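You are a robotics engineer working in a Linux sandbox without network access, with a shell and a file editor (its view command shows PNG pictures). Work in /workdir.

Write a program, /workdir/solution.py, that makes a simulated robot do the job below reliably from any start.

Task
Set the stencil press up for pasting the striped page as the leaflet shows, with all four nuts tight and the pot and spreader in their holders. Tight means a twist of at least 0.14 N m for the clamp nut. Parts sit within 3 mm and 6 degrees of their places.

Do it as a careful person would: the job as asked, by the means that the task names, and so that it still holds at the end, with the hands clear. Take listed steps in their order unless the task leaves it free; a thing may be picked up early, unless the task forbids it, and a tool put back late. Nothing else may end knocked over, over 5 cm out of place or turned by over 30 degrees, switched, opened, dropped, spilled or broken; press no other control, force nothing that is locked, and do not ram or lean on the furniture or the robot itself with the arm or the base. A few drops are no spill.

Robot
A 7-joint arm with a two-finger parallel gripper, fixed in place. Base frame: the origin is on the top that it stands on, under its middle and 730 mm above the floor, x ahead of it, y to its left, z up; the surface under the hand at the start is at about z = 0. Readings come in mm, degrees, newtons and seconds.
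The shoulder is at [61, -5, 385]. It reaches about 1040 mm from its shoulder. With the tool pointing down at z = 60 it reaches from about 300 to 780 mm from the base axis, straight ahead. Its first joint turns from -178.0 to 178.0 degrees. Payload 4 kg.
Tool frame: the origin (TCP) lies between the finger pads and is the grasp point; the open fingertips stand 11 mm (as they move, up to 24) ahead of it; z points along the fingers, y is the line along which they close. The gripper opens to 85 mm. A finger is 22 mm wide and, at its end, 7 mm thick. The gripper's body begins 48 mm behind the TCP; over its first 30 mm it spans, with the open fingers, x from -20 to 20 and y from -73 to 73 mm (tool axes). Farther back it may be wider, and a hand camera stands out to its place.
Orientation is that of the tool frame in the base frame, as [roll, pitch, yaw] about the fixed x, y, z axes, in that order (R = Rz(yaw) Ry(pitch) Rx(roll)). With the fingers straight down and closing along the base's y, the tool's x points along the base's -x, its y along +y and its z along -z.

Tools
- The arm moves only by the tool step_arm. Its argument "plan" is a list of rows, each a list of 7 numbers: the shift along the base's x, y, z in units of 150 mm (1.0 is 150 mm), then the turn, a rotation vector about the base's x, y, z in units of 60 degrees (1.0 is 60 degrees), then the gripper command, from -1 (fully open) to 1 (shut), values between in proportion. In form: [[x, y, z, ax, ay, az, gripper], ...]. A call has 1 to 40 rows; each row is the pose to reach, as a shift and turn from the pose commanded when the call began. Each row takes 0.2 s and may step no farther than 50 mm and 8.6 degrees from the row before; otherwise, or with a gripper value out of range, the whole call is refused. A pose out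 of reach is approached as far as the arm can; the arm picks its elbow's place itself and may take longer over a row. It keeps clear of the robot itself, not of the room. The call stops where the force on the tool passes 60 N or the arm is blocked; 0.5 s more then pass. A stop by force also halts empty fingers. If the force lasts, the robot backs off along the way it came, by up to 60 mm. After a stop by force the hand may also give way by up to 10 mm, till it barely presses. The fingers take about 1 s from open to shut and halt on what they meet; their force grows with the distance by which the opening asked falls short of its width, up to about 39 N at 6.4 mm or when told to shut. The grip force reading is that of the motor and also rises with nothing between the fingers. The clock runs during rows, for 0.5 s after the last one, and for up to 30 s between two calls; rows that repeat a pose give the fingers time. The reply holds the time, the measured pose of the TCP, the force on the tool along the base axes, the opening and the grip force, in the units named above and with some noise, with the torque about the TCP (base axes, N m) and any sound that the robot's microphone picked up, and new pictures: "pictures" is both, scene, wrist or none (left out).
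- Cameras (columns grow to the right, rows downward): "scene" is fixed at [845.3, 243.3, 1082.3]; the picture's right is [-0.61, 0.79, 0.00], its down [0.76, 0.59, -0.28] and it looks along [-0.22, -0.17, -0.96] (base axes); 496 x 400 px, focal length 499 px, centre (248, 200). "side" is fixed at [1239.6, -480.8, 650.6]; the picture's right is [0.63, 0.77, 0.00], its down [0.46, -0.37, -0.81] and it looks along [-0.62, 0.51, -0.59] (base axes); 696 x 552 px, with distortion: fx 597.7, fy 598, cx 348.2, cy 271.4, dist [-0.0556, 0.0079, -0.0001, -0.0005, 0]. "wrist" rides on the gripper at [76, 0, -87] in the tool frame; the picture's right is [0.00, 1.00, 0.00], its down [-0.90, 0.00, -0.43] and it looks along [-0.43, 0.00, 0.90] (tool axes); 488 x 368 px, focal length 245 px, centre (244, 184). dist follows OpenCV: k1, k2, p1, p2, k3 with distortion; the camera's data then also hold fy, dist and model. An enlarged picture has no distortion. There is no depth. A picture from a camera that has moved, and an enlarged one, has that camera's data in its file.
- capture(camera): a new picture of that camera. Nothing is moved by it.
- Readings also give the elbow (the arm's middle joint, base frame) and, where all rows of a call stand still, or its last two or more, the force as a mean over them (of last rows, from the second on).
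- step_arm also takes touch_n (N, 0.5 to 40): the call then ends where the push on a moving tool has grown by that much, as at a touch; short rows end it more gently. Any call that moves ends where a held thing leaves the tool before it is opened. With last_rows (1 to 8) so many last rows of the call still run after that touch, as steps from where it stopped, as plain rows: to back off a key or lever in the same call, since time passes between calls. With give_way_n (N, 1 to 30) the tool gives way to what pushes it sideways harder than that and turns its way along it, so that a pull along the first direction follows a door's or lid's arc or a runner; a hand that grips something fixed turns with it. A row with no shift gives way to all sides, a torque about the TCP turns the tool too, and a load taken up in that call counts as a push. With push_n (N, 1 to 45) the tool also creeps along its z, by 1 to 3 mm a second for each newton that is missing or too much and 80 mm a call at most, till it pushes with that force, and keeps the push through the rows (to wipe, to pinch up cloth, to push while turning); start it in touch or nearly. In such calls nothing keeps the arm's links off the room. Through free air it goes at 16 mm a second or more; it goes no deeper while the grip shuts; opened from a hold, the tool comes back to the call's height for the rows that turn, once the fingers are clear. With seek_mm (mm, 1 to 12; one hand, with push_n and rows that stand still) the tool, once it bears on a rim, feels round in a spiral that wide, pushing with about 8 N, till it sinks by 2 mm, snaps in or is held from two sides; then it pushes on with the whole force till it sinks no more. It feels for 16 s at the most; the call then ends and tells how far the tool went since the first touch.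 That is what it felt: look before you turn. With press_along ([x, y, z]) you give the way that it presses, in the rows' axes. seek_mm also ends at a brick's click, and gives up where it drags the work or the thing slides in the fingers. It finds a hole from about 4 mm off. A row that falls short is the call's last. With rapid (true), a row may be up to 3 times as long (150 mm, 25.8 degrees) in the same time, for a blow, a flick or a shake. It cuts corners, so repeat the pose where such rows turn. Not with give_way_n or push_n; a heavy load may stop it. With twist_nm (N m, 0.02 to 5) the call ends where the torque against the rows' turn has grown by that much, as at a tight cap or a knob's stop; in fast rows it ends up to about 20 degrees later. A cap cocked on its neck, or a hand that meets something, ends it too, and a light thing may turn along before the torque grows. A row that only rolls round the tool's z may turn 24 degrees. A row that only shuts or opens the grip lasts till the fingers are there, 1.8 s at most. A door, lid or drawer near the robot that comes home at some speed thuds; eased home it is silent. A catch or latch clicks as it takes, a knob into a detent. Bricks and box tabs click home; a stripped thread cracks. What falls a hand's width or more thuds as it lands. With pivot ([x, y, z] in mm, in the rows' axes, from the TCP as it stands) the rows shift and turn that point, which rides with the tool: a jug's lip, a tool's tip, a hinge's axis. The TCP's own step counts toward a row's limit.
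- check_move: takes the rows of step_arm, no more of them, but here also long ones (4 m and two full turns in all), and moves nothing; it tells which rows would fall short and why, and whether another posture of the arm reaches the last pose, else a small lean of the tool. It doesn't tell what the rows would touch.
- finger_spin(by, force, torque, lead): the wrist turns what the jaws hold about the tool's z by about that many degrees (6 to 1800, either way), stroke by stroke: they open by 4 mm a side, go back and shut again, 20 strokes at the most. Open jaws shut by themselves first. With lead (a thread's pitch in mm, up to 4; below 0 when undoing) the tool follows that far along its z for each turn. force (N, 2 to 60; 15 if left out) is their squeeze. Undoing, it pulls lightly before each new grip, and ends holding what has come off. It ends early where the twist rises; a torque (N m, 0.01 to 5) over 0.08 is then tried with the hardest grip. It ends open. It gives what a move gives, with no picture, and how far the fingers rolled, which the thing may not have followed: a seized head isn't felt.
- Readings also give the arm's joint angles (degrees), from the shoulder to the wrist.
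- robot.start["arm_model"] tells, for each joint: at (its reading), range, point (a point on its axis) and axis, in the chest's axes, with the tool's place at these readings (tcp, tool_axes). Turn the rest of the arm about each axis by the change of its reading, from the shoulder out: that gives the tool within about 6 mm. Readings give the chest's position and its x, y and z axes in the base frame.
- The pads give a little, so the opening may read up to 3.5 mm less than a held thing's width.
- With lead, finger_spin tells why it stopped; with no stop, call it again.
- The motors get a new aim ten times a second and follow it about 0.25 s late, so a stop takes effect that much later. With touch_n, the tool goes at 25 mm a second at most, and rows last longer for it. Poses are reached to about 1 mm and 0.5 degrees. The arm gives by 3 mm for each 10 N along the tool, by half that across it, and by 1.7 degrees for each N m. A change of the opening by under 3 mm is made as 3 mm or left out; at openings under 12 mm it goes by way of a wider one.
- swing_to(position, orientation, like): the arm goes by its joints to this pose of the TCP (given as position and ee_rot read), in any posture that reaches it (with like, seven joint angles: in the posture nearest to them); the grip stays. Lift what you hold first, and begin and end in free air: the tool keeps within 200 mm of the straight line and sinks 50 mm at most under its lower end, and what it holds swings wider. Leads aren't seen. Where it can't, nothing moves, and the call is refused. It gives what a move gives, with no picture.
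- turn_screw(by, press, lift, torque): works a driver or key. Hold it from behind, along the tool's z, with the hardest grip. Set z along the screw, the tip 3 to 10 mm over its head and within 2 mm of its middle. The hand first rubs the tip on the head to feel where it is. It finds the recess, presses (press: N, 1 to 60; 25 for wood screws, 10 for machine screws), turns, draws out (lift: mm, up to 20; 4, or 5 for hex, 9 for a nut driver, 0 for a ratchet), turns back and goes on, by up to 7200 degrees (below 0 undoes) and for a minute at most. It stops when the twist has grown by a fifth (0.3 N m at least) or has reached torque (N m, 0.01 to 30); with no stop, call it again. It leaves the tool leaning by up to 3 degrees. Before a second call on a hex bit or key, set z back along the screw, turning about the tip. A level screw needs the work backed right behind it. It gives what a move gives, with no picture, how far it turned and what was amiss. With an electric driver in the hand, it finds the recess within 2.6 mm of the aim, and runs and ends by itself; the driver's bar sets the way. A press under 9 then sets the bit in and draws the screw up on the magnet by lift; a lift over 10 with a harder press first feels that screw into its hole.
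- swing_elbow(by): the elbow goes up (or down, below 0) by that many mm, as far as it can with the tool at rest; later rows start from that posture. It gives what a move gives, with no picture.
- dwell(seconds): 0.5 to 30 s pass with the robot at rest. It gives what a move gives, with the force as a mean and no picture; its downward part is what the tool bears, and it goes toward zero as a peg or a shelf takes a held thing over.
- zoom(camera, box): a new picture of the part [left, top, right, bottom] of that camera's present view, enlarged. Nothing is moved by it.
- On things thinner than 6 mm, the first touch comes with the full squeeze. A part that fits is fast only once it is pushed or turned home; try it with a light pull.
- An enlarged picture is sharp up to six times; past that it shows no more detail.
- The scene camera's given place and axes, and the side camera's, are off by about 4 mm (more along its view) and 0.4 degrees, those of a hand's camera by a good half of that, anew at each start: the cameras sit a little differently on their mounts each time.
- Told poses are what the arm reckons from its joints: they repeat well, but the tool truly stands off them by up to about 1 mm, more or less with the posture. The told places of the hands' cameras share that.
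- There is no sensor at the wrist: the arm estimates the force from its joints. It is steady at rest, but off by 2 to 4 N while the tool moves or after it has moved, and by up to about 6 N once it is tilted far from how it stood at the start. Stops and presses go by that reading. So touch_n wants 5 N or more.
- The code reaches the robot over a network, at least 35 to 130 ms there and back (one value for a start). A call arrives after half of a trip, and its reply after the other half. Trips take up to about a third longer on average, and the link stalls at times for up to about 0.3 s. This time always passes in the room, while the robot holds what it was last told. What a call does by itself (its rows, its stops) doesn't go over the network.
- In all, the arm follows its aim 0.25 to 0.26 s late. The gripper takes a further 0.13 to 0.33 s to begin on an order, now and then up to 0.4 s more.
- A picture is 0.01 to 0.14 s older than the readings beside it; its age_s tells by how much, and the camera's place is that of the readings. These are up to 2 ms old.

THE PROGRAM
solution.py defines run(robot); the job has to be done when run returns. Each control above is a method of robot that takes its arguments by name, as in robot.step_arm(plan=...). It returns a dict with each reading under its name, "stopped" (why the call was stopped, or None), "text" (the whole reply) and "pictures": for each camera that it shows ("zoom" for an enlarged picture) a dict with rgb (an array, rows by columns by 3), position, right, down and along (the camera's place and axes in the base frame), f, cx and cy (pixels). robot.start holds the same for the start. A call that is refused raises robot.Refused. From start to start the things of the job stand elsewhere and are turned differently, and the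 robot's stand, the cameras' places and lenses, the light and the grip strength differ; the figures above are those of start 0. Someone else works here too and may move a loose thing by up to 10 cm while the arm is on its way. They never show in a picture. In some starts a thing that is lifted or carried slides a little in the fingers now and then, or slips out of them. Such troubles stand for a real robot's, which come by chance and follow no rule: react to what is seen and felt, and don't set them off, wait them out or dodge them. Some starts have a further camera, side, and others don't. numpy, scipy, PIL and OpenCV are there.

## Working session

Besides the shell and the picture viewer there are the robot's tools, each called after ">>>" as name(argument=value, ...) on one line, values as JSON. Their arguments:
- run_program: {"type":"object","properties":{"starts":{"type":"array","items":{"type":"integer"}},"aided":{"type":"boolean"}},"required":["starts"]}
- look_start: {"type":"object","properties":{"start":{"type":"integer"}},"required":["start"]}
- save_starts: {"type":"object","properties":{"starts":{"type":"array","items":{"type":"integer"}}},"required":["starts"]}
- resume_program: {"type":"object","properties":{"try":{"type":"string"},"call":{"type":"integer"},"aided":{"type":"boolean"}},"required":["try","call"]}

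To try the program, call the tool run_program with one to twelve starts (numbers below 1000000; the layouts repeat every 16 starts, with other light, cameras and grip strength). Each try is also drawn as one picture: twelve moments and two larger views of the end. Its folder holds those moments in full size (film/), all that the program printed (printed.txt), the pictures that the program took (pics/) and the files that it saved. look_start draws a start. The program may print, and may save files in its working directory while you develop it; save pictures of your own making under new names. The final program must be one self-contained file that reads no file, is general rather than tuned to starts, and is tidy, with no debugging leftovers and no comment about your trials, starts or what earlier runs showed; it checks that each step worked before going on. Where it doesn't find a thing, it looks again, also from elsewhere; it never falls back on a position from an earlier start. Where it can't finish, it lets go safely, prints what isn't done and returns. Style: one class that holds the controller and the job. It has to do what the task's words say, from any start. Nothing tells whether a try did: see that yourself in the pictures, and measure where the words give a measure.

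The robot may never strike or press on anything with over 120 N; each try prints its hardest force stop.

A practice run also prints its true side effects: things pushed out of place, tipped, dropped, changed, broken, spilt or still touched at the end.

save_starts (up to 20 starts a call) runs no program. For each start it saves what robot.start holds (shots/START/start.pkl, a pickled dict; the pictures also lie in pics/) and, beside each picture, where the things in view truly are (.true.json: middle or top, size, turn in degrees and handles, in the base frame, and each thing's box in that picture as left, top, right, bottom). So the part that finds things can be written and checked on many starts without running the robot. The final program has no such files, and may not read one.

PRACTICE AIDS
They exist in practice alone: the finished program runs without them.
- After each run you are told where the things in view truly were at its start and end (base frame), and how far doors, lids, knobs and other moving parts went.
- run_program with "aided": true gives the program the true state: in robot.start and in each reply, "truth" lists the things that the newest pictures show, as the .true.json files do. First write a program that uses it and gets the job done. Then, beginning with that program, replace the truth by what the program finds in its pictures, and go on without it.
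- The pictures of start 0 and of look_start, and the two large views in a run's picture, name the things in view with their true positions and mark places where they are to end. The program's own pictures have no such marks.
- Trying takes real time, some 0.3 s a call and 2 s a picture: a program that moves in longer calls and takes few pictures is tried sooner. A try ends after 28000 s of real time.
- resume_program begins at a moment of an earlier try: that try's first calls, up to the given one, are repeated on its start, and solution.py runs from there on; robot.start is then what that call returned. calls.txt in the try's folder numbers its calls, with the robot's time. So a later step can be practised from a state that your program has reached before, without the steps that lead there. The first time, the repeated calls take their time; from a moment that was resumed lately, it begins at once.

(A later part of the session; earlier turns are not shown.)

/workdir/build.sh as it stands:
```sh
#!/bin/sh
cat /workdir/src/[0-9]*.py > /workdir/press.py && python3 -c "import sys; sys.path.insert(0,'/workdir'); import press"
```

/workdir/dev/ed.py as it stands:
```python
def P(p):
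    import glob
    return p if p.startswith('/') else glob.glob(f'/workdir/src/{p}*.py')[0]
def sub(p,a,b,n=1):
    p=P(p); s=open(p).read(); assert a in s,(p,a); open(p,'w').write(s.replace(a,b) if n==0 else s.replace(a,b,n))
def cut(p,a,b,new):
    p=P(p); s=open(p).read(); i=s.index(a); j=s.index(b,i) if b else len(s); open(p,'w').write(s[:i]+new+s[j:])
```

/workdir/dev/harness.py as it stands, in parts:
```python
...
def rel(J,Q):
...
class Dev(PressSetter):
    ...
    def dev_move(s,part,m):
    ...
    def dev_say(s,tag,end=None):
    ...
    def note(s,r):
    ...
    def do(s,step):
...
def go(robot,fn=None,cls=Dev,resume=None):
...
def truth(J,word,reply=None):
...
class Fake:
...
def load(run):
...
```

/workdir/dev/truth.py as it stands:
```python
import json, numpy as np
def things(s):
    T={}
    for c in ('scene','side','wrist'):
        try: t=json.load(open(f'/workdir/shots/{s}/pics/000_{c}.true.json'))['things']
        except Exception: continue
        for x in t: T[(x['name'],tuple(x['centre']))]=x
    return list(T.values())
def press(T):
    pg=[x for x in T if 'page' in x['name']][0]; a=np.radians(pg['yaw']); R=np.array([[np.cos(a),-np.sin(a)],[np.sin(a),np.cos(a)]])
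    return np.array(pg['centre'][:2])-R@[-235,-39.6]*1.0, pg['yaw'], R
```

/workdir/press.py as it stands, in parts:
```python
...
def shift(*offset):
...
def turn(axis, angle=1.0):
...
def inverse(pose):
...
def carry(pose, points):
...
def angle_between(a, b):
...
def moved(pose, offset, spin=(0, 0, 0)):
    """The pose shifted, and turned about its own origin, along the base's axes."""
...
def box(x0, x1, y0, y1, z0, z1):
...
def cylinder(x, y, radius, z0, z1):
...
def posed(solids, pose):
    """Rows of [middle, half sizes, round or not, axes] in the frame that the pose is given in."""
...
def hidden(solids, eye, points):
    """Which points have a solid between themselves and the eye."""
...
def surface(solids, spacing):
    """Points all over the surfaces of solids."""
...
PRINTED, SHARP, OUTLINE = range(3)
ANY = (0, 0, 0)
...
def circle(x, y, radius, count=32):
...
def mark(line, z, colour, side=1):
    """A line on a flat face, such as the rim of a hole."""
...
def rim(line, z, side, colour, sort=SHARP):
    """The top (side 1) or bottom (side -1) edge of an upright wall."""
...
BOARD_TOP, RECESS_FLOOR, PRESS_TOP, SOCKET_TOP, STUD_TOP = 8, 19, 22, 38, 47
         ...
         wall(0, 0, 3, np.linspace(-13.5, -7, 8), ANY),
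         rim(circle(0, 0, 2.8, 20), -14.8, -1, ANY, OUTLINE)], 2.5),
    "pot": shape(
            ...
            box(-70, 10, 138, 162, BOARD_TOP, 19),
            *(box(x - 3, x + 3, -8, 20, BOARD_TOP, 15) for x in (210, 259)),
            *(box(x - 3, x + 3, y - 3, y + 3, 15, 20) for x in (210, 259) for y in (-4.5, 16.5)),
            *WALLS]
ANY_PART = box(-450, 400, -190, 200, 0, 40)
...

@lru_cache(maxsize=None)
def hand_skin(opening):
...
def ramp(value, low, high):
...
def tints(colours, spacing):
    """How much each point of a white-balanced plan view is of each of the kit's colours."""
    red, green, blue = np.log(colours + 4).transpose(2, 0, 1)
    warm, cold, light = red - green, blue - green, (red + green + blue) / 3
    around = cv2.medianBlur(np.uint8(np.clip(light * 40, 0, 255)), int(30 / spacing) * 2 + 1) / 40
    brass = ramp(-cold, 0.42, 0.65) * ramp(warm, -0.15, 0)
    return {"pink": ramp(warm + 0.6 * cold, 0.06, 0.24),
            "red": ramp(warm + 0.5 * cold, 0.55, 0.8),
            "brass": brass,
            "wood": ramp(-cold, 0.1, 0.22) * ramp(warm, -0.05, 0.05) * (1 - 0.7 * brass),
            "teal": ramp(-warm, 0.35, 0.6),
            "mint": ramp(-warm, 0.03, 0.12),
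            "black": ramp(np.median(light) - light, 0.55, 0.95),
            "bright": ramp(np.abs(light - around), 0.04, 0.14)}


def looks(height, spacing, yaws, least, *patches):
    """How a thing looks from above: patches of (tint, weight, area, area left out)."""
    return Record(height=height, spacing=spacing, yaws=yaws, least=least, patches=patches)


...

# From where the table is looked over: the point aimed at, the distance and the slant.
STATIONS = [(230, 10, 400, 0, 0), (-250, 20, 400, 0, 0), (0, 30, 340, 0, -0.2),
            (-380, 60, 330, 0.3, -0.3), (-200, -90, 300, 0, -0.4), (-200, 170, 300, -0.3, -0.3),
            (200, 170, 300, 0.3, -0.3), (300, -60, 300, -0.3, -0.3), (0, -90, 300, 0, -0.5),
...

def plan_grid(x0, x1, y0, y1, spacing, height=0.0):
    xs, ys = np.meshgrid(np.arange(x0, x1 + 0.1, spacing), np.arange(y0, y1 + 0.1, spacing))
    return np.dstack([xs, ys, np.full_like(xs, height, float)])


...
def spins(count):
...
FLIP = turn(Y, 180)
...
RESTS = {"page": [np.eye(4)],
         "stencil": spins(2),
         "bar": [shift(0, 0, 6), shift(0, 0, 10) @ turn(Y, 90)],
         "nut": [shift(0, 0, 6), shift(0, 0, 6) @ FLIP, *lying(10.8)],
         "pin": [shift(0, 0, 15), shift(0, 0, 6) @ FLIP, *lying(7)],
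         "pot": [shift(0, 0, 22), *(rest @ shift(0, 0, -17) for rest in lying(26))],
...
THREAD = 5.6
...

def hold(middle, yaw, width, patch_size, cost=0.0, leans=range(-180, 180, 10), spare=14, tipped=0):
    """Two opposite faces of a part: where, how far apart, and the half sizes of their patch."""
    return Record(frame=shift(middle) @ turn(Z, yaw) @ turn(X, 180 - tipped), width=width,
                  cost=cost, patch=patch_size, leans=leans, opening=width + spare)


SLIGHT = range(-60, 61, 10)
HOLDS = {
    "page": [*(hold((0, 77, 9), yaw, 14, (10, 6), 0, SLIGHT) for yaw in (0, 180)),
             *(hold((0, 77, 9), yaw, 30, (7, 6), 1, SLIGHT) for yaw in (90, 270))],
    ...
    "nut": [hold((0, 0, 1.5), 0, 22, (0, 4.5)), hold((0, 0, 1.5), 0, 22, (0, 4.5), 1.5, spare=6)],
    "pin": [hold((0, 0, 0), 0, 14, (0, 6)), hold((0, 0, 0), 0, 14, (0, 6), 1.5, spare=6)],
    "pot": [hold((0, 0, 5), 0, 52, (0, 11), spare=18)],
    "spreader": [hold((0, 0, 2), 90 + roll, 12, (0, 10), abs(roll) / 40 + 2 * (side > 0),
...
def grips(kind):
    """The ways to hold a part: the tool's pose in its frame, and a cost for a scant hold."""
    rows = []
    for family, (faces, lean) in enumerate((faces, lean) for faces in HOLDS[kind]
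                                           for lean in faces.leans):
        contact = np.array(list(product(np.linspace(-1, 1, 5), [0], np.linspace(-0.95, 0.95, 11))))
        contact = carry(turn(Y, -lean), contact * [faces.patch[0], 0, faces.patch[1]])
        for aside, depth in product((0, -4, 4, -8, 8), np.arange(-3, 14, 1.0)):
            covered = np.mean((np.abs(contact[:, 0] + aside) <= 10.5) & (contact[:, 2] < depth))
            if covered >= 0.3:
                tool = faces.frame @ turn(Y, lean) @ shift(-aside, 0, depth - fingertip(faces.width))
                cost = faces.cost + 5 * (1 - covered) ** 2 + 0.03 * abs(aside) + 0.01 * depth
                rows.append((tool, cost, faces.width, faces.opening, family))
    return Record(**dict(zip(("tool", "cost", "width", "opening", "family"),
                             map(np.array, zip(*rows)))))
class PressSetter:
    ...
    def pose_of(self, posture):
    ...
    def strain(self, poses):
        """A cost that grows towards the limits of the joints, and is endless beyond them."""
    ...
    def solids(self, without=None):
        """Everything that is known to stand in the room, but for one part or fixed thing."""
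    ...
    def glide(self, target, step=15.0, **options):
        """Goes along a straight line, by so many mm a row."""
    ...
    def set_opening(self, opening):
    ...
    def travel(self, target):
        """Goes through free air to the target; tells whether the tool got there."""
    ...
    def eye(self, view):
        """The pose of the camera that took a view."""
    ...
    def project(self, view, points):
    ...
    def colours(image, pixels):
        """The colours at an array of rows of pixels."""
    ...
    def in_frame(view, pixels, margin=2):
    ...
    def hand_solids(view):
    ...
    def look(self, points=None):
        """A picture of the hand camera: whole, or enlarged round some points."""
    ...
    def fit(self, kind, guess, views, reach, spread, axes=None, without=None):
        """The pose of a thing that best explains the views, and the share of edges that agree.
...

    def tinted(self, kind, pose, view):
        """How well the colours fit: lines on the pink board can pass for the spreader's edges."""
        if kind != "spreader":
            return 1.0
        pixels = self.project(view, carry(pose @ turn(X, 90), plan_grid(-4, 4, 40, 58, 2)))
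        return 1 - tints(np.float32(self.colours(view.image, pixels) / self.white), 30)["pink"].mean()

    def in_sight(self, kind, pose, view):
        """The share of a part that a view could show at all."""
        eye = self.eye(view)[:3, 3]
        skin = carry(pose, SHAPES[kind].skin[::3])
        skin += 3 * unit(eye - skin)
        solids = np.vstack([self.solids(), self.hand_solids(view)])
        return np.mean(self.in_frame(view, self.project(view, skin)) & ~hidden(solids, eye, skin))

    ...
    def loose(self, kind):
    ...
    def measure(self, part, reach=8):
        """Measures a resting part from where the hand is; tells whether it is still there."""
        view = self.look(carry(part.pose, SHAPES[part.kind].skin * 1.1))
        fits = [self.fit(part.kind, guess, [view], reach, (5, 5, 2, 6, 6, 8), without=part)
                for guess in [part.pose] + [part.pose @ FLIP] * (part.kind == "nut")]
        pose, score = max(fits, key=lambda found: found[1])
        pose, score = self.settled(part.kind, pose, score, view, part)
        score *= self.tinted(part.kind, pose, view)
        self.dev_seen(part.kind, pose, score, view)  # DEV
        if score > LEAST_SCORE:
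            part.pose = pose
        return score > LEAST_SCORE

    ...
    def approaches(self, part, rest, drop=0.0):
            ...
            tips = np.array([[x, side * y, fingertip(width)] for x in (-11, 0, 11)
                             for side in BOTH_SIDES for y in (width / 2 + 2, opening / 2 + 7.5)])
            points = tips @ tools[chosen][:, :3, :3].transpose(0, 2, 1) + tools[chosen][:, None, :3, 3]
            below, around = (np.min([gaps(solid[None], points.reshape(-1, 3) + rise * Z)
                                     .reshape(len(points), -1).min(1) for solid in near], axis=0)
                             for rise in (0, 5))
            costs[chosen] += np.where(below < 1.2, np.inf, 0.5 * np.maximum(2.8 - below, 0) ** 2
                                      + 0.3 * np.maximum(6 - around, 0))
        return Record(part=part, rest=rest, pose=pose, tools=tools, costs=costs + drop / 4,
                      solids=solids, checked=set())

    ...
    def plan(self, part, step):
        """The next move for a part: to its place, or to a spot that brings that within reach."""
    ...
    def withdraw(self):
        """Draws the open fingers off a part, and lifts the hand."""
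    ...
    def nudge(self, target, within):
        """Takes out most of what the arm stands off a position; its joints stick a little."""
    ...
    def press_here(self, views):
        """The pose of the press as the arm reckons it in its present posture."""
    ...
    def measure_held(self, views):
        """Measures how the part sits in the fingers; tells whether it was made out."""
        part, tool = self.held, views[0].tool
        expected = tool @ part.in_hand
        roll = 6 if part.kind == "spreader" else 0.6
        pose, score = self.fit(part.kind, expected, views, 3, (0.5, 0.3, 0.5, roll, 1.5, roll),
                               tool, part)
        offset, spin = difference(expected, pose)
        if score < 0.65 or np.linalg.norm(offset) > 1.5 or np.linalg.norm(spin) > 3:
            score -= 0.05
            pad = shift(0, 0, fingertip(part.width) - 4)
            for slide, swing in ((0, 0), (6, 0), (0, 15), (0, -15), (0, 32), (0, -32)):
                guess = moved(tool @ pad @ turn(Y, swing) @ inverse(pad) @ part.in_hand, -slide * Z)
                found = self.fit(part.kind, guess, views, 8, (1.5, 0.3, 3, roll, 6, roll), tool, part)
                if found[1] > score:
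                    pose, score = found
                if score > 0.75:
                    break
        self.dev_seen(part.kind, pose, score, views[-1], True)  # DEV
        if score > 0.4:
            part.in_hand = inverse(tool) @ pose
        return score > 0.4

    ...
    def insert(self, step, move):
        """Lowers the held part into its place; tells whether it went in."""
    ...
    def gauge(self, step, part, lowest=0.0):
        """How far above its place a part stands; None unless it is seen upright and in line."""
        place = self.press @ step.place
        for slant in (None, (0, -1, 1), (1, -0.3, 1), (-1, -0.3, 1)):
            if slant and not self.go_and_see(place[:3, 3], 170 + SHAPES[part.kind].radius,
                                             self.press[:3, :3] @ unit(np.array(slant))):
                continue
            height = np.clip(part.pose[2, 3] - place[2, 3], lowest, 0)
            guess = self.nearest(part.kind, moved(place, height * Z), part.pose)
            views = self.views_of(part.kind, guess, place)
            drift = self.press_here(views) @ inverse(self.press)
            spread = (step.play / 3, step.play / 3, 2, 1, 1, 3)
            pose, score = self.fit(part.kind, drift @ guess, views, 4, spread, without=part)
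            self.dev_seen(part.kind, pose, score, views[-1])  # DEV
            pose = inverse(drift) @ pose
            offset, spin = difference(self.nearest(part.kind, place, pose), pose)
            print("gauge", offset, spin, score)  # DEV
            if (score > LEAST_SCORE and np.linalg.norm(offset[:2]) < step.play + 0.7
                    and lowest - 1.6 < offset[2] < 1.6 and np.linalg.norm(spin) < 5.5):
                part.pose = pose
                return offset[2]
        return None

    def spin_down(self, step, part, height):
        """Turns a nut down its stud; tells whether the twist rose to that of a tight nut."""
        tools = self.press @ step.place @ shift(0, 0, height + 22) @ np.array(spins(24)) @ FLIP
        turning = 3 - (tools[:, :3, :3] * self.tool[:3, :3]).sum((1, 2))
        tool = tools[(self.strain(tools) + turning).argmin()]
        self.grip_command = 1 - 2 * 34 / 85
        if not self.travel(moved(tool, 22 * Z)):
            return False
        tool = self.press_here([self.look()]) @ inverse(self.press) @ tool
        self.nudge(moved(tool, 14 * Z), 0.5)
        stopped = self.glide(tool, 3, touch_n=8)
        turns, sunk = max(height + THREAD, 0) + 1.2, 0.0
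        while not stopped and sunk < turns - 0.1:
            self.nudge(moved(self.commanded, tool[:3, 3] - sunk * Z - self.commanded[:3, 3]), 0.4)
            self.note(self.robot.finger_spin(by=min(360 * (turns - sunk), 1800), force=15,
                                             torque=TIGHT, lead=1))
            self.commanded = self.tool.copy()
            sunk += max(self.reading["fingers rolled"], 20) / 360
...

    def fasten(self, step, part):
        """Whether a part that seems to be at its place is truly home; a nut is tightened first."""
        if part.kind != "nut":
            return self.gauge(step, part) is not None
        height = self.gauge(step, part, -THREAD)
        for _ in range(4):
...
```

View /workdir/tmp/v1.png

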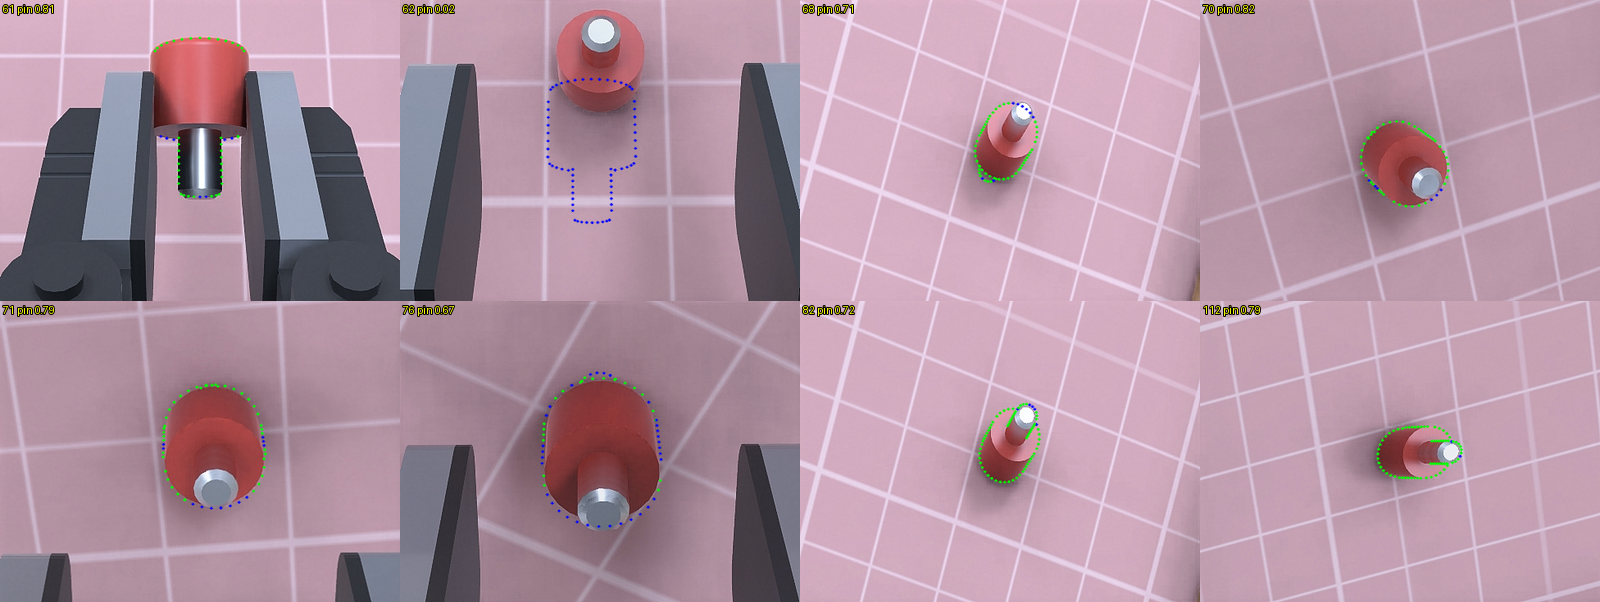

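View /workdir/tmp/v.png

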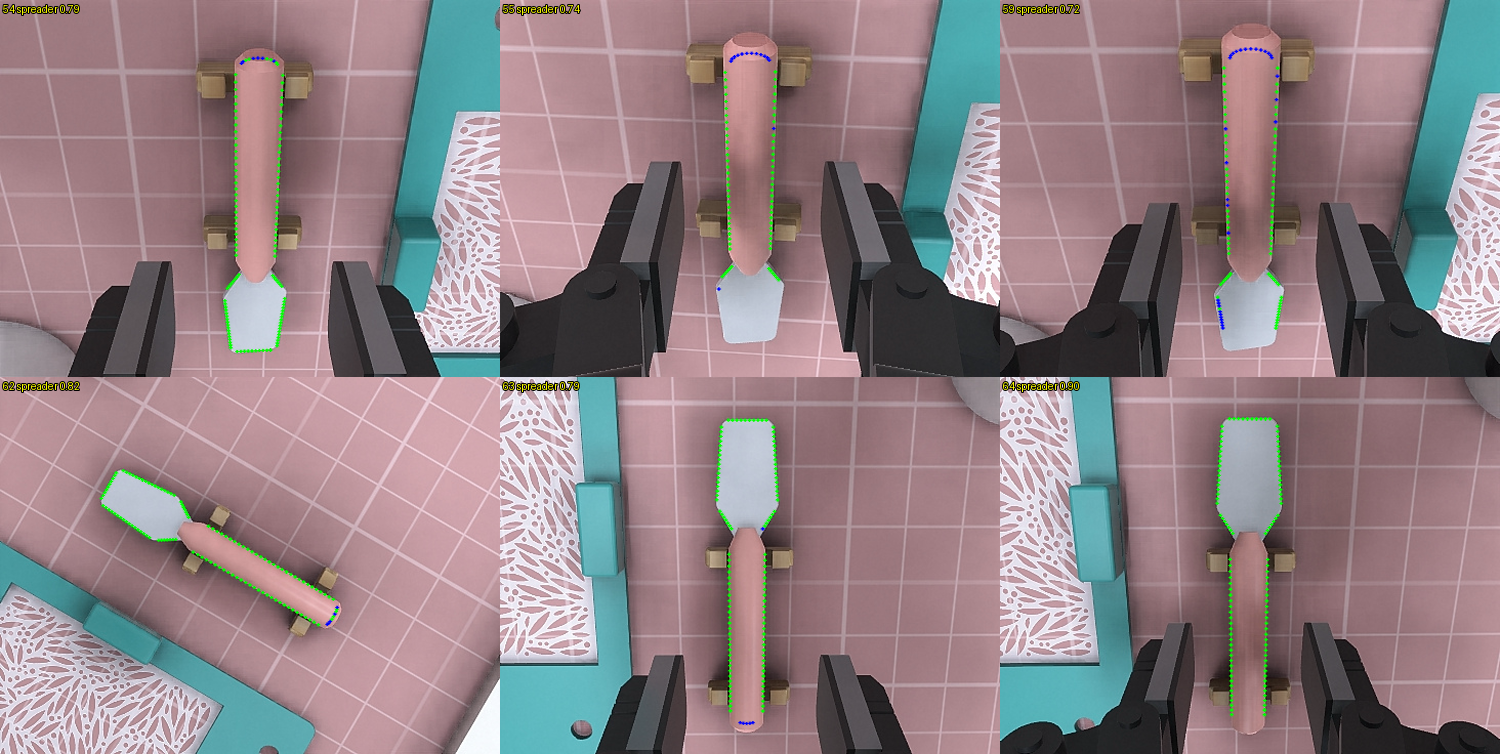

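```bash
cd /workdir && cat > tmp/s1.py <<'E'
import sys; sys.path.insert(0,'dev')
from harness import *
for run in ('018_start3','018_start10','018_start6','017_start8'):
    J,L,view=load(run); J.parts=[]
    es=[e for e in L['log'] if e[1]=='spreader' and e[3]>.7 and not e[4] and abs(carry(inverse(J.press),e[2][:3,3])[0]-242)<12]
    print(run,[e[0] for e in es])
    if run=='018_start3': es=[e for e in es if e[0]<60]
    vs=[view(e[0]) for e in es]
    for z,t in ((21,0),(18,6)):
        g=J.press@shift(240,6,z)@turn(Y,90-t)@turn(Z,90)
        p,s=J.fit('spreader',g,vs,3,(5,5,5,8,8,8)); print('  joint',round(s,2),rel(J,p),(inverse(J.press)@p)[:3,0],J.swell)
    for v in vs:
        q,s=J.fit('spreader',p,[v],1.5,(5,5,5,8,8,8)); print('     ',v.n,round(s,2),rel(J,q),(inverse(J.press)@q)[:3,0],round(J.swell,2))
E
python3 tmp/s1.py; python3 - <<'E'
import sys; sys.path.insert(0,'/workdir/dev')
from truth import *
for s in range(16):
    print(s,[(x['centre'][2],x['tilt'],x['foot_top_z']) for x in things(s) if 'spreader' in x['name']])
E
```

```text
018_start3 [9, 54, 55, 56, 57, 58, 59, 62, 63, 64]
  joint 0.78 [241.5    6.62  18.9 ] z[ 1.   -0.    0.02] yaw 89.7 [ 0.    0.99 -0.16] 0.13832426267977324
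  joint 0.75 [241.53   6.62  18.86] z[ 1.   -0.    0.02] yaw 89.7 [ 0.    0.99 -0.15] 0.14053479493565577
      9 0.62 [241.21   6.31  15.67] z[ 1.   -0.03 -0.  ] yaw 88.5 [ 0.03  0.99 -0.16] 0.11
      54 0.93 [240.36   6.44  20.81] z[ 1. -0.  0.] yaw 90.0 [ 0.    0.99 -0.14] 0.02
      55 0.89 [240.36   6.81  21.05] z[1.   0.   0.01] yaw 90.0 [ 0.    1.   -0.06] 0.04
      56 0.93 [240.1    6.42  20.95] z[ 1. -0.  0.] yaw 89.9 [ 0.    0.99 -0.12] -0.0
      57 0.87 [240.06   6.83  21.02] z[1.   0.   0.01] yaw 90.0 [ 0.    1.   -0.06] 0.04
      58 0.93 [240.39   6.64  21.07] z[ 1. -0.  0.] yaw 89.9 [ 0.    0.99 -0.12] 0.01
      59 0.88 [240.2    6.63  21.19] z[ 1.   -0.    0.01] yaw 89.9 [ 0.    0.99 -0.11] -0.01
018_start10 [10, 55]
  joint 0.58 [240.06   5.04  20.88] z[1. 0. 0.] yaw 90.0 [-0.    0.99 -0.11] 0.0633112322554468
  joint 0.6 [239.51   5.03  18.99] z[0.99 0.   0.15] yaw 89.9 [ 0.    1.   -0.02] 0.050836787044675986
      10 0.93 [239.65   5.02  18.88] z[0.99 0.   0.12] yaw 89.9 [ 0.    1.   -0.02] 0.04
      55 0.64 [238.19   4.15  19.16] z[0.99 0.01 0.17] yaw 90.9 [-0.02  1.    0.  ] 0.11
018_start6 [9, 136, 137]
  joint 0.96 [239.75   5.5   22.2 ] z[ 1. -0. -0.] yaw 89.9 [ 0.    1.   -0.06] 0.00027276501166296726
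  joint 0.96 [239.76   5.49  22.19] z[ 1. -0. -0.] yaw 89.9 [ 0.    1.   -0.06] 0.0004769337721702685
      9 0.93 [239.52   5.38  19.93] z[1.   0.   0.07] yaw 89.7 [ 0.01  1.   -0.09] -0.01
      136 0.92 [239.53   5.56  22.7 ] z[ 1.   -0.   -0.01] yaw 90.0 [ 0.   1.  -0.1] -0.02
      137 0.89 [239.42   5.52  22.52] z[ 1.   -0.   -0.01] yaw 89.9 [ 0.    1.   -0.05] -0.01
017_start8 [10, 64, 165, 166, 167, 168, 169]
  joint 0.9 [239.66   7.41  21.16] z[ 1.   -0.    0.01] yaw 89.9 [ 0.    1.   -0.07] 0.13477463767270503
  joint 0.9 [239.66   7.42  21.16] z[ 1.   -0.    0.01] yaw 89.9 [ 0.    1.   -0.07] 0.13495527760299939
      10 0.93 [239.81   6.66  20.4 ] z[1.   0.   0.09] yaw 89.5 [ 0.01  1.   -0.09] 0.08
      64 0.92 [239.37   7.56  22.23] z[1.   0.02 0.06] yaw 90.7 [-0.01  1.   -0.08] 0.04
      165 0.92 [239.01   7.7   22.72] z[ 1.   -0.   -0.01] yaw 89.9 [ 0.    0.99 -0.12] 0.08
      166 0.87 [239.15   7.38  20.82] z[ 1.  0. -0.] yaw 90.0 [-0.    0.99 -0.14] 0.1
      167 0.93 [239.51   7.68  22.91] z[ 1.   -0.   -0.01] yaw 89.9 [ 0.    0.99 -0.12] 0.07
      168 0.87 [239.38   7.63  20.44] z[ 1.   -0.    0.01] yaw 89.8 [ 0.    0.99 -0.14] 0.12
      169 0.92 [238.96   7.7   23.48] z[ 1.   -0.   -0.02] yaw 89.9 [ 0.    0.99 -0.11] 0.06
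0 [(21.0, 90, [13.0, 28.0])]
1 [(21.0, 90, [13.0, 28.0])]
2 [(21.0, 90, [13.0, 28.0])]
3 [(21.0, 90, [13.0, 28.0])]
4 [(21.0, 90, [13.0, 28.0])]
5 [(21.0, 90, [13.0, 28.0])]
6 [(21.0, 90, [13.0, 28.0])]
7 [(21.0, 90, [13.0, 28.0])]
8 [(21.0, 90, [13.0, 28.0])]
9 [(21.0, 90, [13.0, 28.0])]
10 [(21.0, 90, [13.0, 28.0])]
11 [(21.0, 90, [13.0, 28.0])]
12 [(21.0, 90, [13.0, 28.0])]
13 [(21.0, 90, [13.0, 28.0])]
14 [(21.0, 90, [13.0, 28.0])]
15 [(21.0, 90, [13.0, 28.0])]
```

```bash
cd /workdir && python3 - <<'E'
import sys; sys.path.insert(0,'dev')
from ed import *
sub('10','''            *(box(x - 3, x + 3, -8, 20, BOARD_TOP, 15) for x in (210, 259)),
''','''            *(box(x - 3, x + 3, -8, 20, BOARD_TOP, 15) for x in (210, 259)),
            box(210, 259, 3, 9, BOARD_TOP, 15),
''')
sub('10','''         rim(circle(0, 0, 2.8, 20), -14.8, -1, ANY, OUTLINE)], 2.5),''','''         rim(circle(0, 0, 2.8, 20), -14.6, -1, ANY, OUTLINE),
         mark(circle(0, 0, 2.0, 12), -15, ANY, -1)], 2.5),''')
sub('60','''        if score < 0.65 or np.linalg.norm(offset) > 1.5 or np.linalg.norm(spin) > 3:
            score -= 0.05
''','''        strayed = np.linalg.norm(offset) > 1.5 or np.linalg.norm(spin) > 3
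        if strayed or score < 0.65:
            bar = score + (-0.05 if strayed else 0.1)
''')
sub('60','''                if found[1] > score:
                    pose, score = found
                if score > 0.75:
                    break
''','''                if found[1] > bar:
                    pose, score = found
                    bar = score
                if bar > 0.75 and found[1] > 0.75:
                    break
''')
E
./build.sh; cat > tmp/c1.py <<'E'
import sys; sys.path.insert(0,'dev')
from harness import *
import glob
for d in sorted(glob.glob('runs/01[1-8]*')):
    try: J,L,view=load(d[5:])
    except Exception as e: continue
    J.parts=[]; out=[]
    for n,kind,pose,score,held in L['log']:
        if kind!='pin' or held or score<.6: continue
        v=view(n); eye=J.eye(v)[:3,3]
        pts=carry(pose,surface([cylinder(0,0,6,-5.5,5.5)],1.5)); 
        sol=np.vstack([posed([cylinder(0,0,3.4,-15.5,-6)],pose),J.hand_solids(v)])
        px=J.project(v,pts); ok=J.in_frame(v,px)&~hidden(sol,eye,pts)
        c=np.log(J.colours(v.image,px[ok][None])[0]/J.white+4); warm=c[:,0]-c[:,1]
        out.append(f'{n}:{pose[2,2]:.0f}:{np.mean(warm<.12):.2f}/{np.mean(warm<.25):.2f}')
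    print(d[5:],' '.join(out[:36]))
E
python3 tmp/c1.py; python3 - <<'E'
import sys; sys.path.insert(0,'/workdir/dev')
from truth import *
for s in range(16):
    p,y,R=press(things(s)); print(s,p.round(),y,end=' | ')
E
```

```text
011_start4 27:1:0.00/0.00 30:1:0.00/0.00 36:1:0.00/0.00 37:1:0.00/0.00 43:1:0.00/0.00 44:1:0.00/0.00 45:1:0.00/0.00 51:1:0.00/0.00
012_start4 
013_start8 9:1:0.00/0.00 27:1:0.00/0.00
014_start4 
015_start4 
016_start4 
017_start6 30:-1:0.00/0.00 38:1:0.00/0.00 44:1:0.00/0.00 45:1:0.00/0.00 51:1:0.00/0.00 52:-1:0.00/0.00 117:-1:0.00/0.00 118:-1:0.00/0.00 119:-1:0.00/0.00 122:-1:0.00/0.00 123:-1:0.00/0.00 124:-1:0.00/0.00 127:-1:0.00/0.00 128:-1:0.00/0.00 129:-1:0.00/0.00 132:-1:0.00/0.00 133:-1:0.00/0.00 134:-1:0.00/0.00 137:-1:0.00/0.00 138:-1:0.00/0.00 139:-1:0.00/0.00 142:-1:0.00/0.00 143:-1:0.00/0.00 144:-1:0.00/0.00 147:-1:0.00/0.00 148:-1:0.00/0.00 149:-1:0.00/0.00 152:-1:0.00/0.00 153:-1:0.00/0.00 154:-1:0.00/0.00 157:-1:0.00/0.00 158:-1:0.00/0.00 159:-1:0.00/0.00 162:-1:0.00/0.00 163:-1:0.00/0.00 164:-1:0.00/0.00
017_start8 8:1:0.00/0.00 21:1:0.00/0.00 45:1:0.00/0.00 46:1:0.00/0.00 52:1:0.00/0.00 53:1:0.00/0.00 54:1:0.00/0.00 60:1:0.00/0.00
018_start1 8:1:0.00/0.00 23:1:0.00/0.00 39:1:0.00/0.00 40:1:0.00/0.00 46:1:0.00/0.00 47:1:0.00/0.00 48:1:0.00/0.00 54:1:0.00/0.00
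018_start10 8:1:0.00/0.00 23:1:0.00/0.00 39:1:0.00/0.00 40:1:0.00/0.00 46:1:0.00/0.00 47:1:0.00/0.00 48:1:0.00/0.00 54:1:0.00/0.00
018_start3 22:1:0.00/0.00 31:1:0.00/0.00 37:1:0.00/0.00 38:1:0.00/0.00 44:1:0.00/0.00 45:1:0.00/0.00 46:1:0.00/0.00 47:1:0.00/0.00 53:1:0.00/0.00
018_start6 30:-1:0.00/0.00 39:1:0.00/0.00 45:1:0.00/0.00 46:1:0.00/0.00 52:1:0.00/0.00 53:-1:0.00/0.00 54:-1:0.00/0.00 57:-1:0.00/0.00 58:-1:0.00/0.00 59:-1:0.00/0.00 68:1:0.05/0.07 70:1:0.13/0.15 71:1:0.10/0.10 72:1:0.06/0.07 73:1:0.10/0.12 74:1:0.08/0.09 75:1:0.12/0.13 76:1:0.09/0.10 82:-1:0.00/0.00 84:1:0.11/0.11 85:1:0.13/0.13 86:1:0.08/0.09 92:-1:0.00/0.00 94:1:0.10/0.11 95:1:0.09/0.11 96:1:0.06/0.07 102:1:0.06/0.06 104:1:0.13/0.14 105:1:0.11/0.12 112:-1:0.00/0.00 113:-1:0.00/0.00 114:-1:0.00/0.00 117:-0:0.00/0.00 118:-0:0.00/0.00 119:-0:0.00/0.00 122:-0:0.00/0.00
0 [576.  39.] 135.0 | 1 [541.   3.] 135.0 | 2 [533. -10.] 45.0 | 3 [484. 370.] 90.0 | 4 [541.   3.] 135.0 | 5 [463. -81.] 45.0 | 6 [470.   3.] 135.0 | 7 [463. -81.] 45.0 | 8 [505.  39.] 135.0 | 9 [533. -10.] 45.0 | 10 [484. 370.] 90.0 | 11 [384. 370.] 90.0 | 12 [533. -10.] 45.0 | 13 [505.  39.] 135.0 | 14 [541.   3.] 135.0 | 15 [505. 109.] 135.0 | 
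```

```bash
cd /workdir && python3 - <<'E'
import sys; sys.path.insert(0,'dev')
from ed import *
cut('40','    def tinted(self','    def in_sight','''    def tinted(self, kind, pose, view, without=None):
        """How well the colours fit. Lines on the pink board can pass for the spreader's edges,
        and a pin on its head has the outline of one that stands upright."""
        if kind not in TELLTALES:
            return 1.0
        points, tint, weight, wanted = TELLTALES[kind]
        points = carry(pose, points)
        pixels = self.project(view, points)
        screens = [self.solids(without), self.hand_solids(view)]
        if kind == "pin":
            screens.append(posed([cylinder(0, 0, 3.4, -15.5, -6)], pose))
        seen = self.in_frame(view, pixels) & ~hidden(np.vstack(screens), self.eye(view)[:3, 3], points)
        shares = tints(np.float32(self.colours(view.image, pixels[None]) / self.white), 30)[tint][0]
        return max(1 - weight * np.abs(shares - wanted)[seen].sum() / (seen.sum() + 1), 0)

''')
sub('40','score *= self.tinted(part.kind, pose, view)','score *= self.tinted(part.kind, pose, view, part)')
sub('15','''

# From where the table''','''
# Points on a part, a tint, how much it counts and whether it should show there.
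TELLTALES = {"spreader": (carry(turn(X, 90), plan_grid(-4, 4, 40, 58, 2)).reshape(-1, 3), "pink", 1, 0),
             "pin": (surface([cylinder(0, 0, 5.7, -5.3, 5.3)], 1.5), "reddish", 4, 1)}

# From where the table''')
s=open(P('15')).read()
i=s.index('def plan_grid'); j=s.index('@lru_cache'); g=s[i:j]; s=s[:i]+s[j:]
s=s.replace('def looks(',g+'def looks(',1)
s=s.replace('''            "brass": brass,''','''            "reddish": ramp(warm, 0.12, 0.25),
            "brass": brass,''')
open(P('15'),'w').write(s)
sub('17','''def hold(middle, yaw, width, patch_size, cost=0.0, leans=range(-180, 180, 10), spare=14, tipped=0):
''','''def hold(middle, yaw, width, patch_size, cost=0.0, leans=range(-180, 180, 10), spare=14, tipped=0,
         asides=(0, -4, 4, -8, 8), depths=range(-3, 14)):
''')
sub('17','''cost=cost, patch=patch_size, leans=leans, opening=width + spare)''','''cost=cost, patch=patch_size, leans=leans, opening=width + spare,
                  offsets=list(product(asides, depths)))''')
sub('17','for aside, depth in product((0, -4, 4, -8, 8), np.arange(-3, 14, 1.0)):','for aside, depth in faces.offsets:')
sub('17','''    "pin": [hold((0, 0, 0), 0, 14, (0, 6)), hold((0, 0, 0), 0, 14, (0, 6), 1.5, spare=6)],
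''','''    "pin": [hold((0, 0, 0), 0, 14, (0, 6), depths=range(-3, 9)),
            hold((0, 0, 0), 0, 14, (0, 6), 1.5, spare=6, depths=range(-3, 9)),
            hold((0, 0, 0), 0, 14, (0, 6), 0.1, ASLANT, asides=range(-6, 7), depths=(-1, 0, 1, 2))],
''')
sub('17','SLIGHT = range(-60, 61, 10)\n','SLIGHT = range(-60, 61, 10)\nASLANT = [lean + quarter for lean in range(30, 61, 5) for quarter in (-180, -90, 0, 90)]\n')
E
./build.sh; cat > dev/sim.py <<'E'
import sys; sys.path.insert(0,'/workdir/dev')
from harness import *
from truth import things, press as tpress
KIND={'page':'page','stencil':'stencil','pin':'pin','bar':'bar','nut':'nut','pot':'pot','spreader':'spreader'}
def world(k):
    J=Dev(Fake(k)); T=things(k); p,yaw,R=tpress(T); J.press=shift(*p,0)@turn(Z,yaw); 
    lf=[x for x in T if 'leaflet' in x['name']]
    J.leaflet=J.press@shift(0,232,0)
    if lf:
        a=lf[0]['yaw']; J.leaflet=shift(*lf[0]['centre'][:2],0)@turn(Z,a)@shift(0,-58,0)
    for x in T:
        w=x['name'].split()[-1]
        if w in KIND and x['name']!='stencil press':
            c=np.array(x['centre']); Q=shift(*c[:2],0)@turn(Z,x['yaw'])
            if w=='spreader': Q=J.press@shift(240,6,21)@turn(Y,90)@turn(Z,90)
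            else:
                Q=Q@RESTS[w][0]; Q[2,3]+=max(x['foot_top_z'][0],0)
            J.parts.append(Record(kind=w,pose=Q,failures=0))
    J.tool=J.pose_of([0,30,90,0,60,0]); return J
def advance(J,kind,nth=0):
    n=0
    for s in J.steps:
        if s.kind==kind:
            if n==nth: return s
            n+=1
        L=J.loose(s.kind)
        if not L: L=[Record(kind=s.kind,failures=0)]; J.parts+=L
        s.part=L[0]; s.part.pose=J.press@s.place
def chain(J,part,step,n=4,verbose=False):
    out=[]
    for k in range(n):
        m=J.plan(part,step)
        if m is None: return out+['NONE']
        if verbose: J.dev_move(part,m)
        out.append(f"{'S' if m.staging else 'G'}{m.cost:.0f}({angle_between(m.start[:3,2],-Z):.0f}>{angle_between(m.end[:3,2],-Z):.0f},d{m.drop:.1f})")
        if not m.staging: return out
        part.pose=m.target
    return out+['LOOP']
E
cat > tmp/p2.py <<'E'
import sys; sys.path.insert(0,'dev')
from sim import *
for k in map(int,sys.argv[1].split(',')):
  for nth in (0,1):
    J=world(k); step=advance(J,'pin',nth); part=(J.loose('pin') or [None])[0]
    if part is None: part=Record(kind='pin',failures=0); J.parts.append(part)
    t=time.time(); part.pose=J.press@shift(-190,20,8)@RESTS['pin'][1]
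    print(k,nth,chain(J,part,step),round(time.time()-t),flush=True)
E
python3 -c "
import press; print({k:len(press.grips(k).cost) for k in press.HOLDS})"; (python3 tmp/p2.py 0,1,2,3,5 > tmp/a.txt &  python3 tmp/p2.py 6,8,11,15 > tmp/b.txt; wait); cat tmp/a.txt tmp/b.txt
```

```text
{'page': 3924, 'stencil': 3952, 'bar': 4901, 'nut': 5208, 'pin': 4972, 'pot': 2730, 'spreader': 9912}
0 0 ['S24(55>35,d4.0)', 'G11(50>40,d3.5)'] 43
0 1 ['S24(55>35,d4.0)', 'G11(50>40,d3.5)'] 47
1 0 ['S25(50>40,d4.0)', 'G11(30>60,d3.5)'] 54
1 1 ['S25(55>35,d4.0)', 'G11(50>40,d3.5)'] 50
2 0 ['S23(45>45,d8.0)', 'G10(60>30,d3.5)'] 62
2 1 ['S23(45>45,d8.0)', 'G10(60>30,d3.5)'] 65
3 0 ['S24(55>35,d4.0)', 'G10(60>30,d3.5)'] 53
3 1 ['S24(55>35,d4.0)', 'G10(60>30,d3.5)'] 41
5 0 ['S23(45>45,d8.0)', 'G10(55>35,d3.5)'] 16
5 1 ['S24(45>45,d8.0)', 'G10(55>35,d3.5)'] 16
6 0 ['S25(55>35,d4.0)', 'G11(50>40,d3.5)'] 43
6 1 ['S25(55>35,d4.0)', 'G11(50>40,d3.5)'] 47
8 0 ['S24(60>30,d4.0)', 'G10(55>35,d3.5)'] 50
8 1 ['S24(60>30,d4.0)', 'G10(55>35,d3.5)'] 48
11 0 ['S23(45>45,d8.0)', 'G10(60>30,d3.5)'] 67
11 1 ['S23(45>45,d8.0)', 'G10(60>30,d3.5)'] 72
15 0 ['S25(55>35,d8.0)', 'G10(55>35,d3.5)'] 48
15 1 ['S25(55>35,d8.0)', 'G10(55>35,d3.5)'] 40
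```

```bash
cd /workdir && python3 - <<'E'
import sys; sys.path.insert(0,'dev')
from ed import *
sub('50','costs=costs + drop / 4,','costs=costs + drop / 2,')
cut('60','    def spin_down(self','        turns, sunk =','''    def lower_over(self, step, height, ways):
        """Lowers the open, upright hand till the TCP is so far above a place; gives that pose."""
        tools = self.press @ step.place @ shift(0, 0, height) @ np.array(ways) @ FLIP
        turning = 3 - (tools[:, :3, :3] * self.tool[:3, :3]).sum((1, 2))
        tool = tools[(self.strain(tools) + turning).argmin()]
        self.grip_command = 1 - 2 * 34 / 85
        if not self.travel(moved(tool, 24 * Z)):
            return None
        tool = self.press_here([self.look()]) @ inverse(self.press) @ tool
        self.nudge(moved(tool, 14 * Z), 0.5)
        if self.glide(tool, 3, touch_n=8):
            self.withdraw()
            return None
        return tool

    def square_blade(self, step):
        """The spreader's round handle rolls in the fingers; a pinch on its blade turns it back."""
        if self.lower_over(step, 72, spins(2)) is not None:
            self.set_opening(0)
            self.dev_say("pinched")  # DEV
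            self.set_opening(34)
            self.withdraw()

    def spin_down(self, step, part, height):
        """Turns a nut down its stud; tells whether the twist rose to that of a tight nut."""
        tool, stopped = self.lower_over(step, height + 22, spins(24)), None
        if tool is None:
            return False
''')
sub('60','''        if part.kind != "nut":
            return self.gauge(step, part) is not None
''','''        if part.kind == "spreader":
            self.square_blade(step)
        if part.kind != "nut":
            return self.gauge(step, part) is not None
''')
sub('60','spread = (step.play / 3, step.play / 3, 2, 1, 1, 3)','spread = (step.play / 3, step.play / 3, 2, 1, 1, 6 if part.kind == "spreader" else 3)')
sub('60','turns, sunk = max(height + THREAD, 0) + 1.2, 0.0','turns, sunk = max(height + THREAD, 0) + 1.8, 0.0')
E
./build.sh; cat > solution.py <<'E'
import sys; sys.path.insert(0,'/workdir/dev')
from harness import *
class T(Dev):
    def spin_down(self, step, part, height):
        tool=self.lower_over(step,height+22,spins(24)); sunk=0
        def tr():
            c=carry(self.press@step.place,(0,0,0)); return [x for x in truth(self,'nut') if np.hypot(*(np.array(x['centre'][:2])-c[:2]))<5]
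        print('T0',tr())
        for tq in [.04]*8+[.07,.1,.14,.2,.2,.25,.3,.4]:
            if tq==.04 and 'rose' in (self.reading['stopped'] or ''): continue
            self.nudge(moved(self.commanded, tool[:3, 3] - sunk * Z - self.commanded[:3, 3]), 0.4)
            self.note(self.robot.finger_spin(by=1800 if tq==.04 else 200, force=15, torque=tq, lead=1)); self.commanded=self.tool.copy()
            sunk+=self.reading['fingers rolled']/360; r=self.reading
            print('TQ',tq,r['clock'],r['fingers rolled'],r['stopped'],r['ft_torque'],tr()); 
            if tq>.04: print([l for l in r['text'].split('\n') if ':' not in l[:16] or 'twist' in l])
        self.set_opening(36); self.withdraw(); raise RuntimeError('end')
def fn(J): J.do([s for s in J.steps if s.part is None][0])
def run(robot): go(robot,fn,T,resume=('017_start8',208))
E
```

```text
(no output)
```

>>> resume_program(try="017_start8", call=208, aided=true)

```text
start 8: the program ran to its end; ended at 723 s after 79 calls; force stops 0; side effects: none; picture: runs/019_start8/film.png
truly, at the start (base frame, mm): mounted striped page middle [699.0, -99.0, 15.0], turned 135.0 degrees; framed leaf stencil middle [237.0, 152.0, 16.0], turned 135.0 degrees; red register pin middle [315.0, -9.0, 19.0], turned 121.0 degrees; clamp bar middle [683.0, -246.0, 14.0], turned -39.0 degrees; red register pin middle [527.0, -182.0, 19.0], turned 0.0 degrees; clamp bar middle [564.0, -291.0, 13.0], turned 129.0 degrees; sealed paste pot middle [433.0, 292.0, 30.0], turned 90.0 degrees; pink paste spreader middle [323.0, 213.0, 21.0], turned -135.0 degrees; clamp nut middle [848.0, -109.0, 14.0], turned 151.0 degrees; clamp nut middle [752.0, -299.0, 6.0], turned -47.0 degrees; clamp nut middle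 [634.0, -362.0, 6.0], turned 152.0 degrees; clamp nut middle [513.0, -254.0, 6.0], turned 61.0 degrees; press leaflet middle [271.0, -218.0, 133.0], turned 132.0 degrees; pink project board middle [491.0, 25.0, 10.0], turned 135.0 degrees; stencil press middle [506.0, 39.0, 28.0], turned 135.0 degrees; shut purple tin middle [764.0, -410.0, 11.0], turned 147.0 degrees
truly, at the end (base frame, mm): mounted striped page middle [529.0, 13.0, 26.0], turned 135.0 degrees; framed leaf stencil middle [543.0, 27.0, 30.0], turned 135.0 degrees; red register pin middle [445.0, -12.0, 23.0], turned 118.0 degrees; clamp bar middle [596.0, -26.0, 31.0], turned -45.0 degrees; red register pin middle [504.0, -71.0, 23.0], turned -1.0 degrees; clamp bar middle [490.0, 80.0, 31.0], turned 135.0 degrees; sealed paste pot middle [433.0, 292.0, 30.0], turned 90.0 degrees; pink paste spreader middle [323.0, 213.0, 21.0], turned -135.0 degrees; clamp nut middle [848.0, -109.0, 14.0], turned 151.0 degrees; clamp nut middle [752.0, -299.0, 6.0], turned -47.0 degrees; clamp nut middle [567.0, -57.0, 43.0], turned -157.0 degrees; clamp nut middle [513.0, -254.0, 6.0], turned 61.0 degrees; stencil press middle [505.0, 39.0, 28.0], turned 135.0 degrees; pink project board middle [491.0, 25.0, 10.0], turned 135.0 degrees; press leaflet middle [271.0, -218.0, 133.0], turned 132.0 degrees; shut purple tin middle [764.0, -410.0, 11.0], turned 147.0 degrees
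EXC RuntimeError('end')
END t 723.2 {'ANEW': 0, 'slipped': 0, 'leant': 0, 'STRAIGHTEN': 0, 'gripped': 1, 'sought': 0, 'Stopped': 0} real 876 views 11 done 6
```

```bash
cd /workdir && grep -A1 "^TQ\|^T0" runs/019_start8/log.txt | cut -c1-420
```

```text
T0 [{'centre': [567.0, -57.0, 49.0], 'yaw': -143.0, 'tilt': 0, 'foot_top_z': [43.0, 55.0]}]
TQ 0.04 391.6 670.0 None [0.04, -0.05, -0.1] [{'centre': [567.0, -57.0, 47.0], 'yaw': -93.0, 'tilt': 0, 'foot_top_z': [41.0, 53.0]}]
TQ 0.04 463.3 720.0 None [0.02, 0.07, -0.17] [{'centre': [567.0, -57.0, 45.0], 'yaw': -93.0, 'tilt': 0, 'foot_top_z': [39.0, 51.0]}]
TQ 0.04 527.9 551.0 None [-0.04, -0.07, -0.1] [{'centre': [567.0, -57.0, 44.0], 'yaw': 77.0, 'tilt': 0, 'foot_top_z': [38.0, 50.0]}]
TQ 0.04 576.6 185.0 the twist at the wrist rose to the torque asked for [-0.07, -0.11, -0.13] [{'centre': [567.0, -57.0, 43.0], 'yaw': -129.0, 'tilt': 0, 'foot_top_z': [37.0, 49.0]}]
TQ 0.07 591.7 2.0 the twist at the wrist rose to the torque asked for [-0.01, 0.01, -0.07] [{'centre': [567.0, -57.0, 43.0], 'yaw': -139.0, 'tilt': 0, 'foot_top_z': [37.0, 49.0]}]
['stopped: the twist at the wrist rose to the torque asked for']
TQ 0.1 603.9 1.0 the twist at the wrist rose to the torque asked for [-0.16, -0.03, -0.13] [{'centre': [567.0, -57.0, 43.0], 'yaw': -140.0, 'tilt': 0, 'foot_top_z': [37.0, 49.0]}]
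['stopped: the twist at the wrist rose to the torque asked for']
TQ 0.14 615.5 2.0 the twist at the wrist rose to the torque asked for [-0.09, 0.02, -0.09] [{'centre': [567.0, -57.0, 43.0], 'yaw': -144.0, 'tilt': 0, 'foot_top_z': [37.0, 49.0]}]
['stopped: the twist at the wrist rose to the torque asked for']
TQ 0.2 627.6 1.0 the twist at the wrist rose to the torque asked for [-0.21, -0.01, -0.17] [{'centre': [567.0, -57.0, 43.0], 'yaw': -154.0, 'tilt': 0, 'foot_top_z': [37.0, 49.0]}]
['stopped: the twist at the wrist rose to the torque asked for']
TQ 0.2 639.6 2.0 the twist at the wrist rose to the torque asked for [-0.05, -0.14, -0.06] [{'centre': [567.0, -57.0, 43.0], 'yaw': -155.0, 'tilt': 0, 'foot_top_z': [37.0, 49.0]}]
['stopped: the twist at the wrist rose to the torque asked for']
TQ 0.25 672.8 128.0 the twist at the wrist rose to the torque asked for [-0.24, -0.15, -0.22] [{'centre': [567.0, -57.0, 43.0], 'yaw': -156.0, 'tilt': 0, 'foot_top_z': [37.0, 49.0]}]
['stopped: the twist at the wrist rose to the torque asked for']
TQ 0.3 697.1 200.0 None [-0.07, -0.08, -0.07] [{'centre': [567.0, -57.0, 43.0], 'yaw': -157.0, 'tilt': 0, 'foot_top_z': [37.0, 49.0]}]
[]
TQ 0.4 720.0 200.0 None [-0.22, 0.02, -0.25] [{'centre': [567.0, -57.0, 43.0], 'yaw': -157.0, 'tilt': 0, 'foot_top_z': [37.0, 49.0]}]
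[]
```

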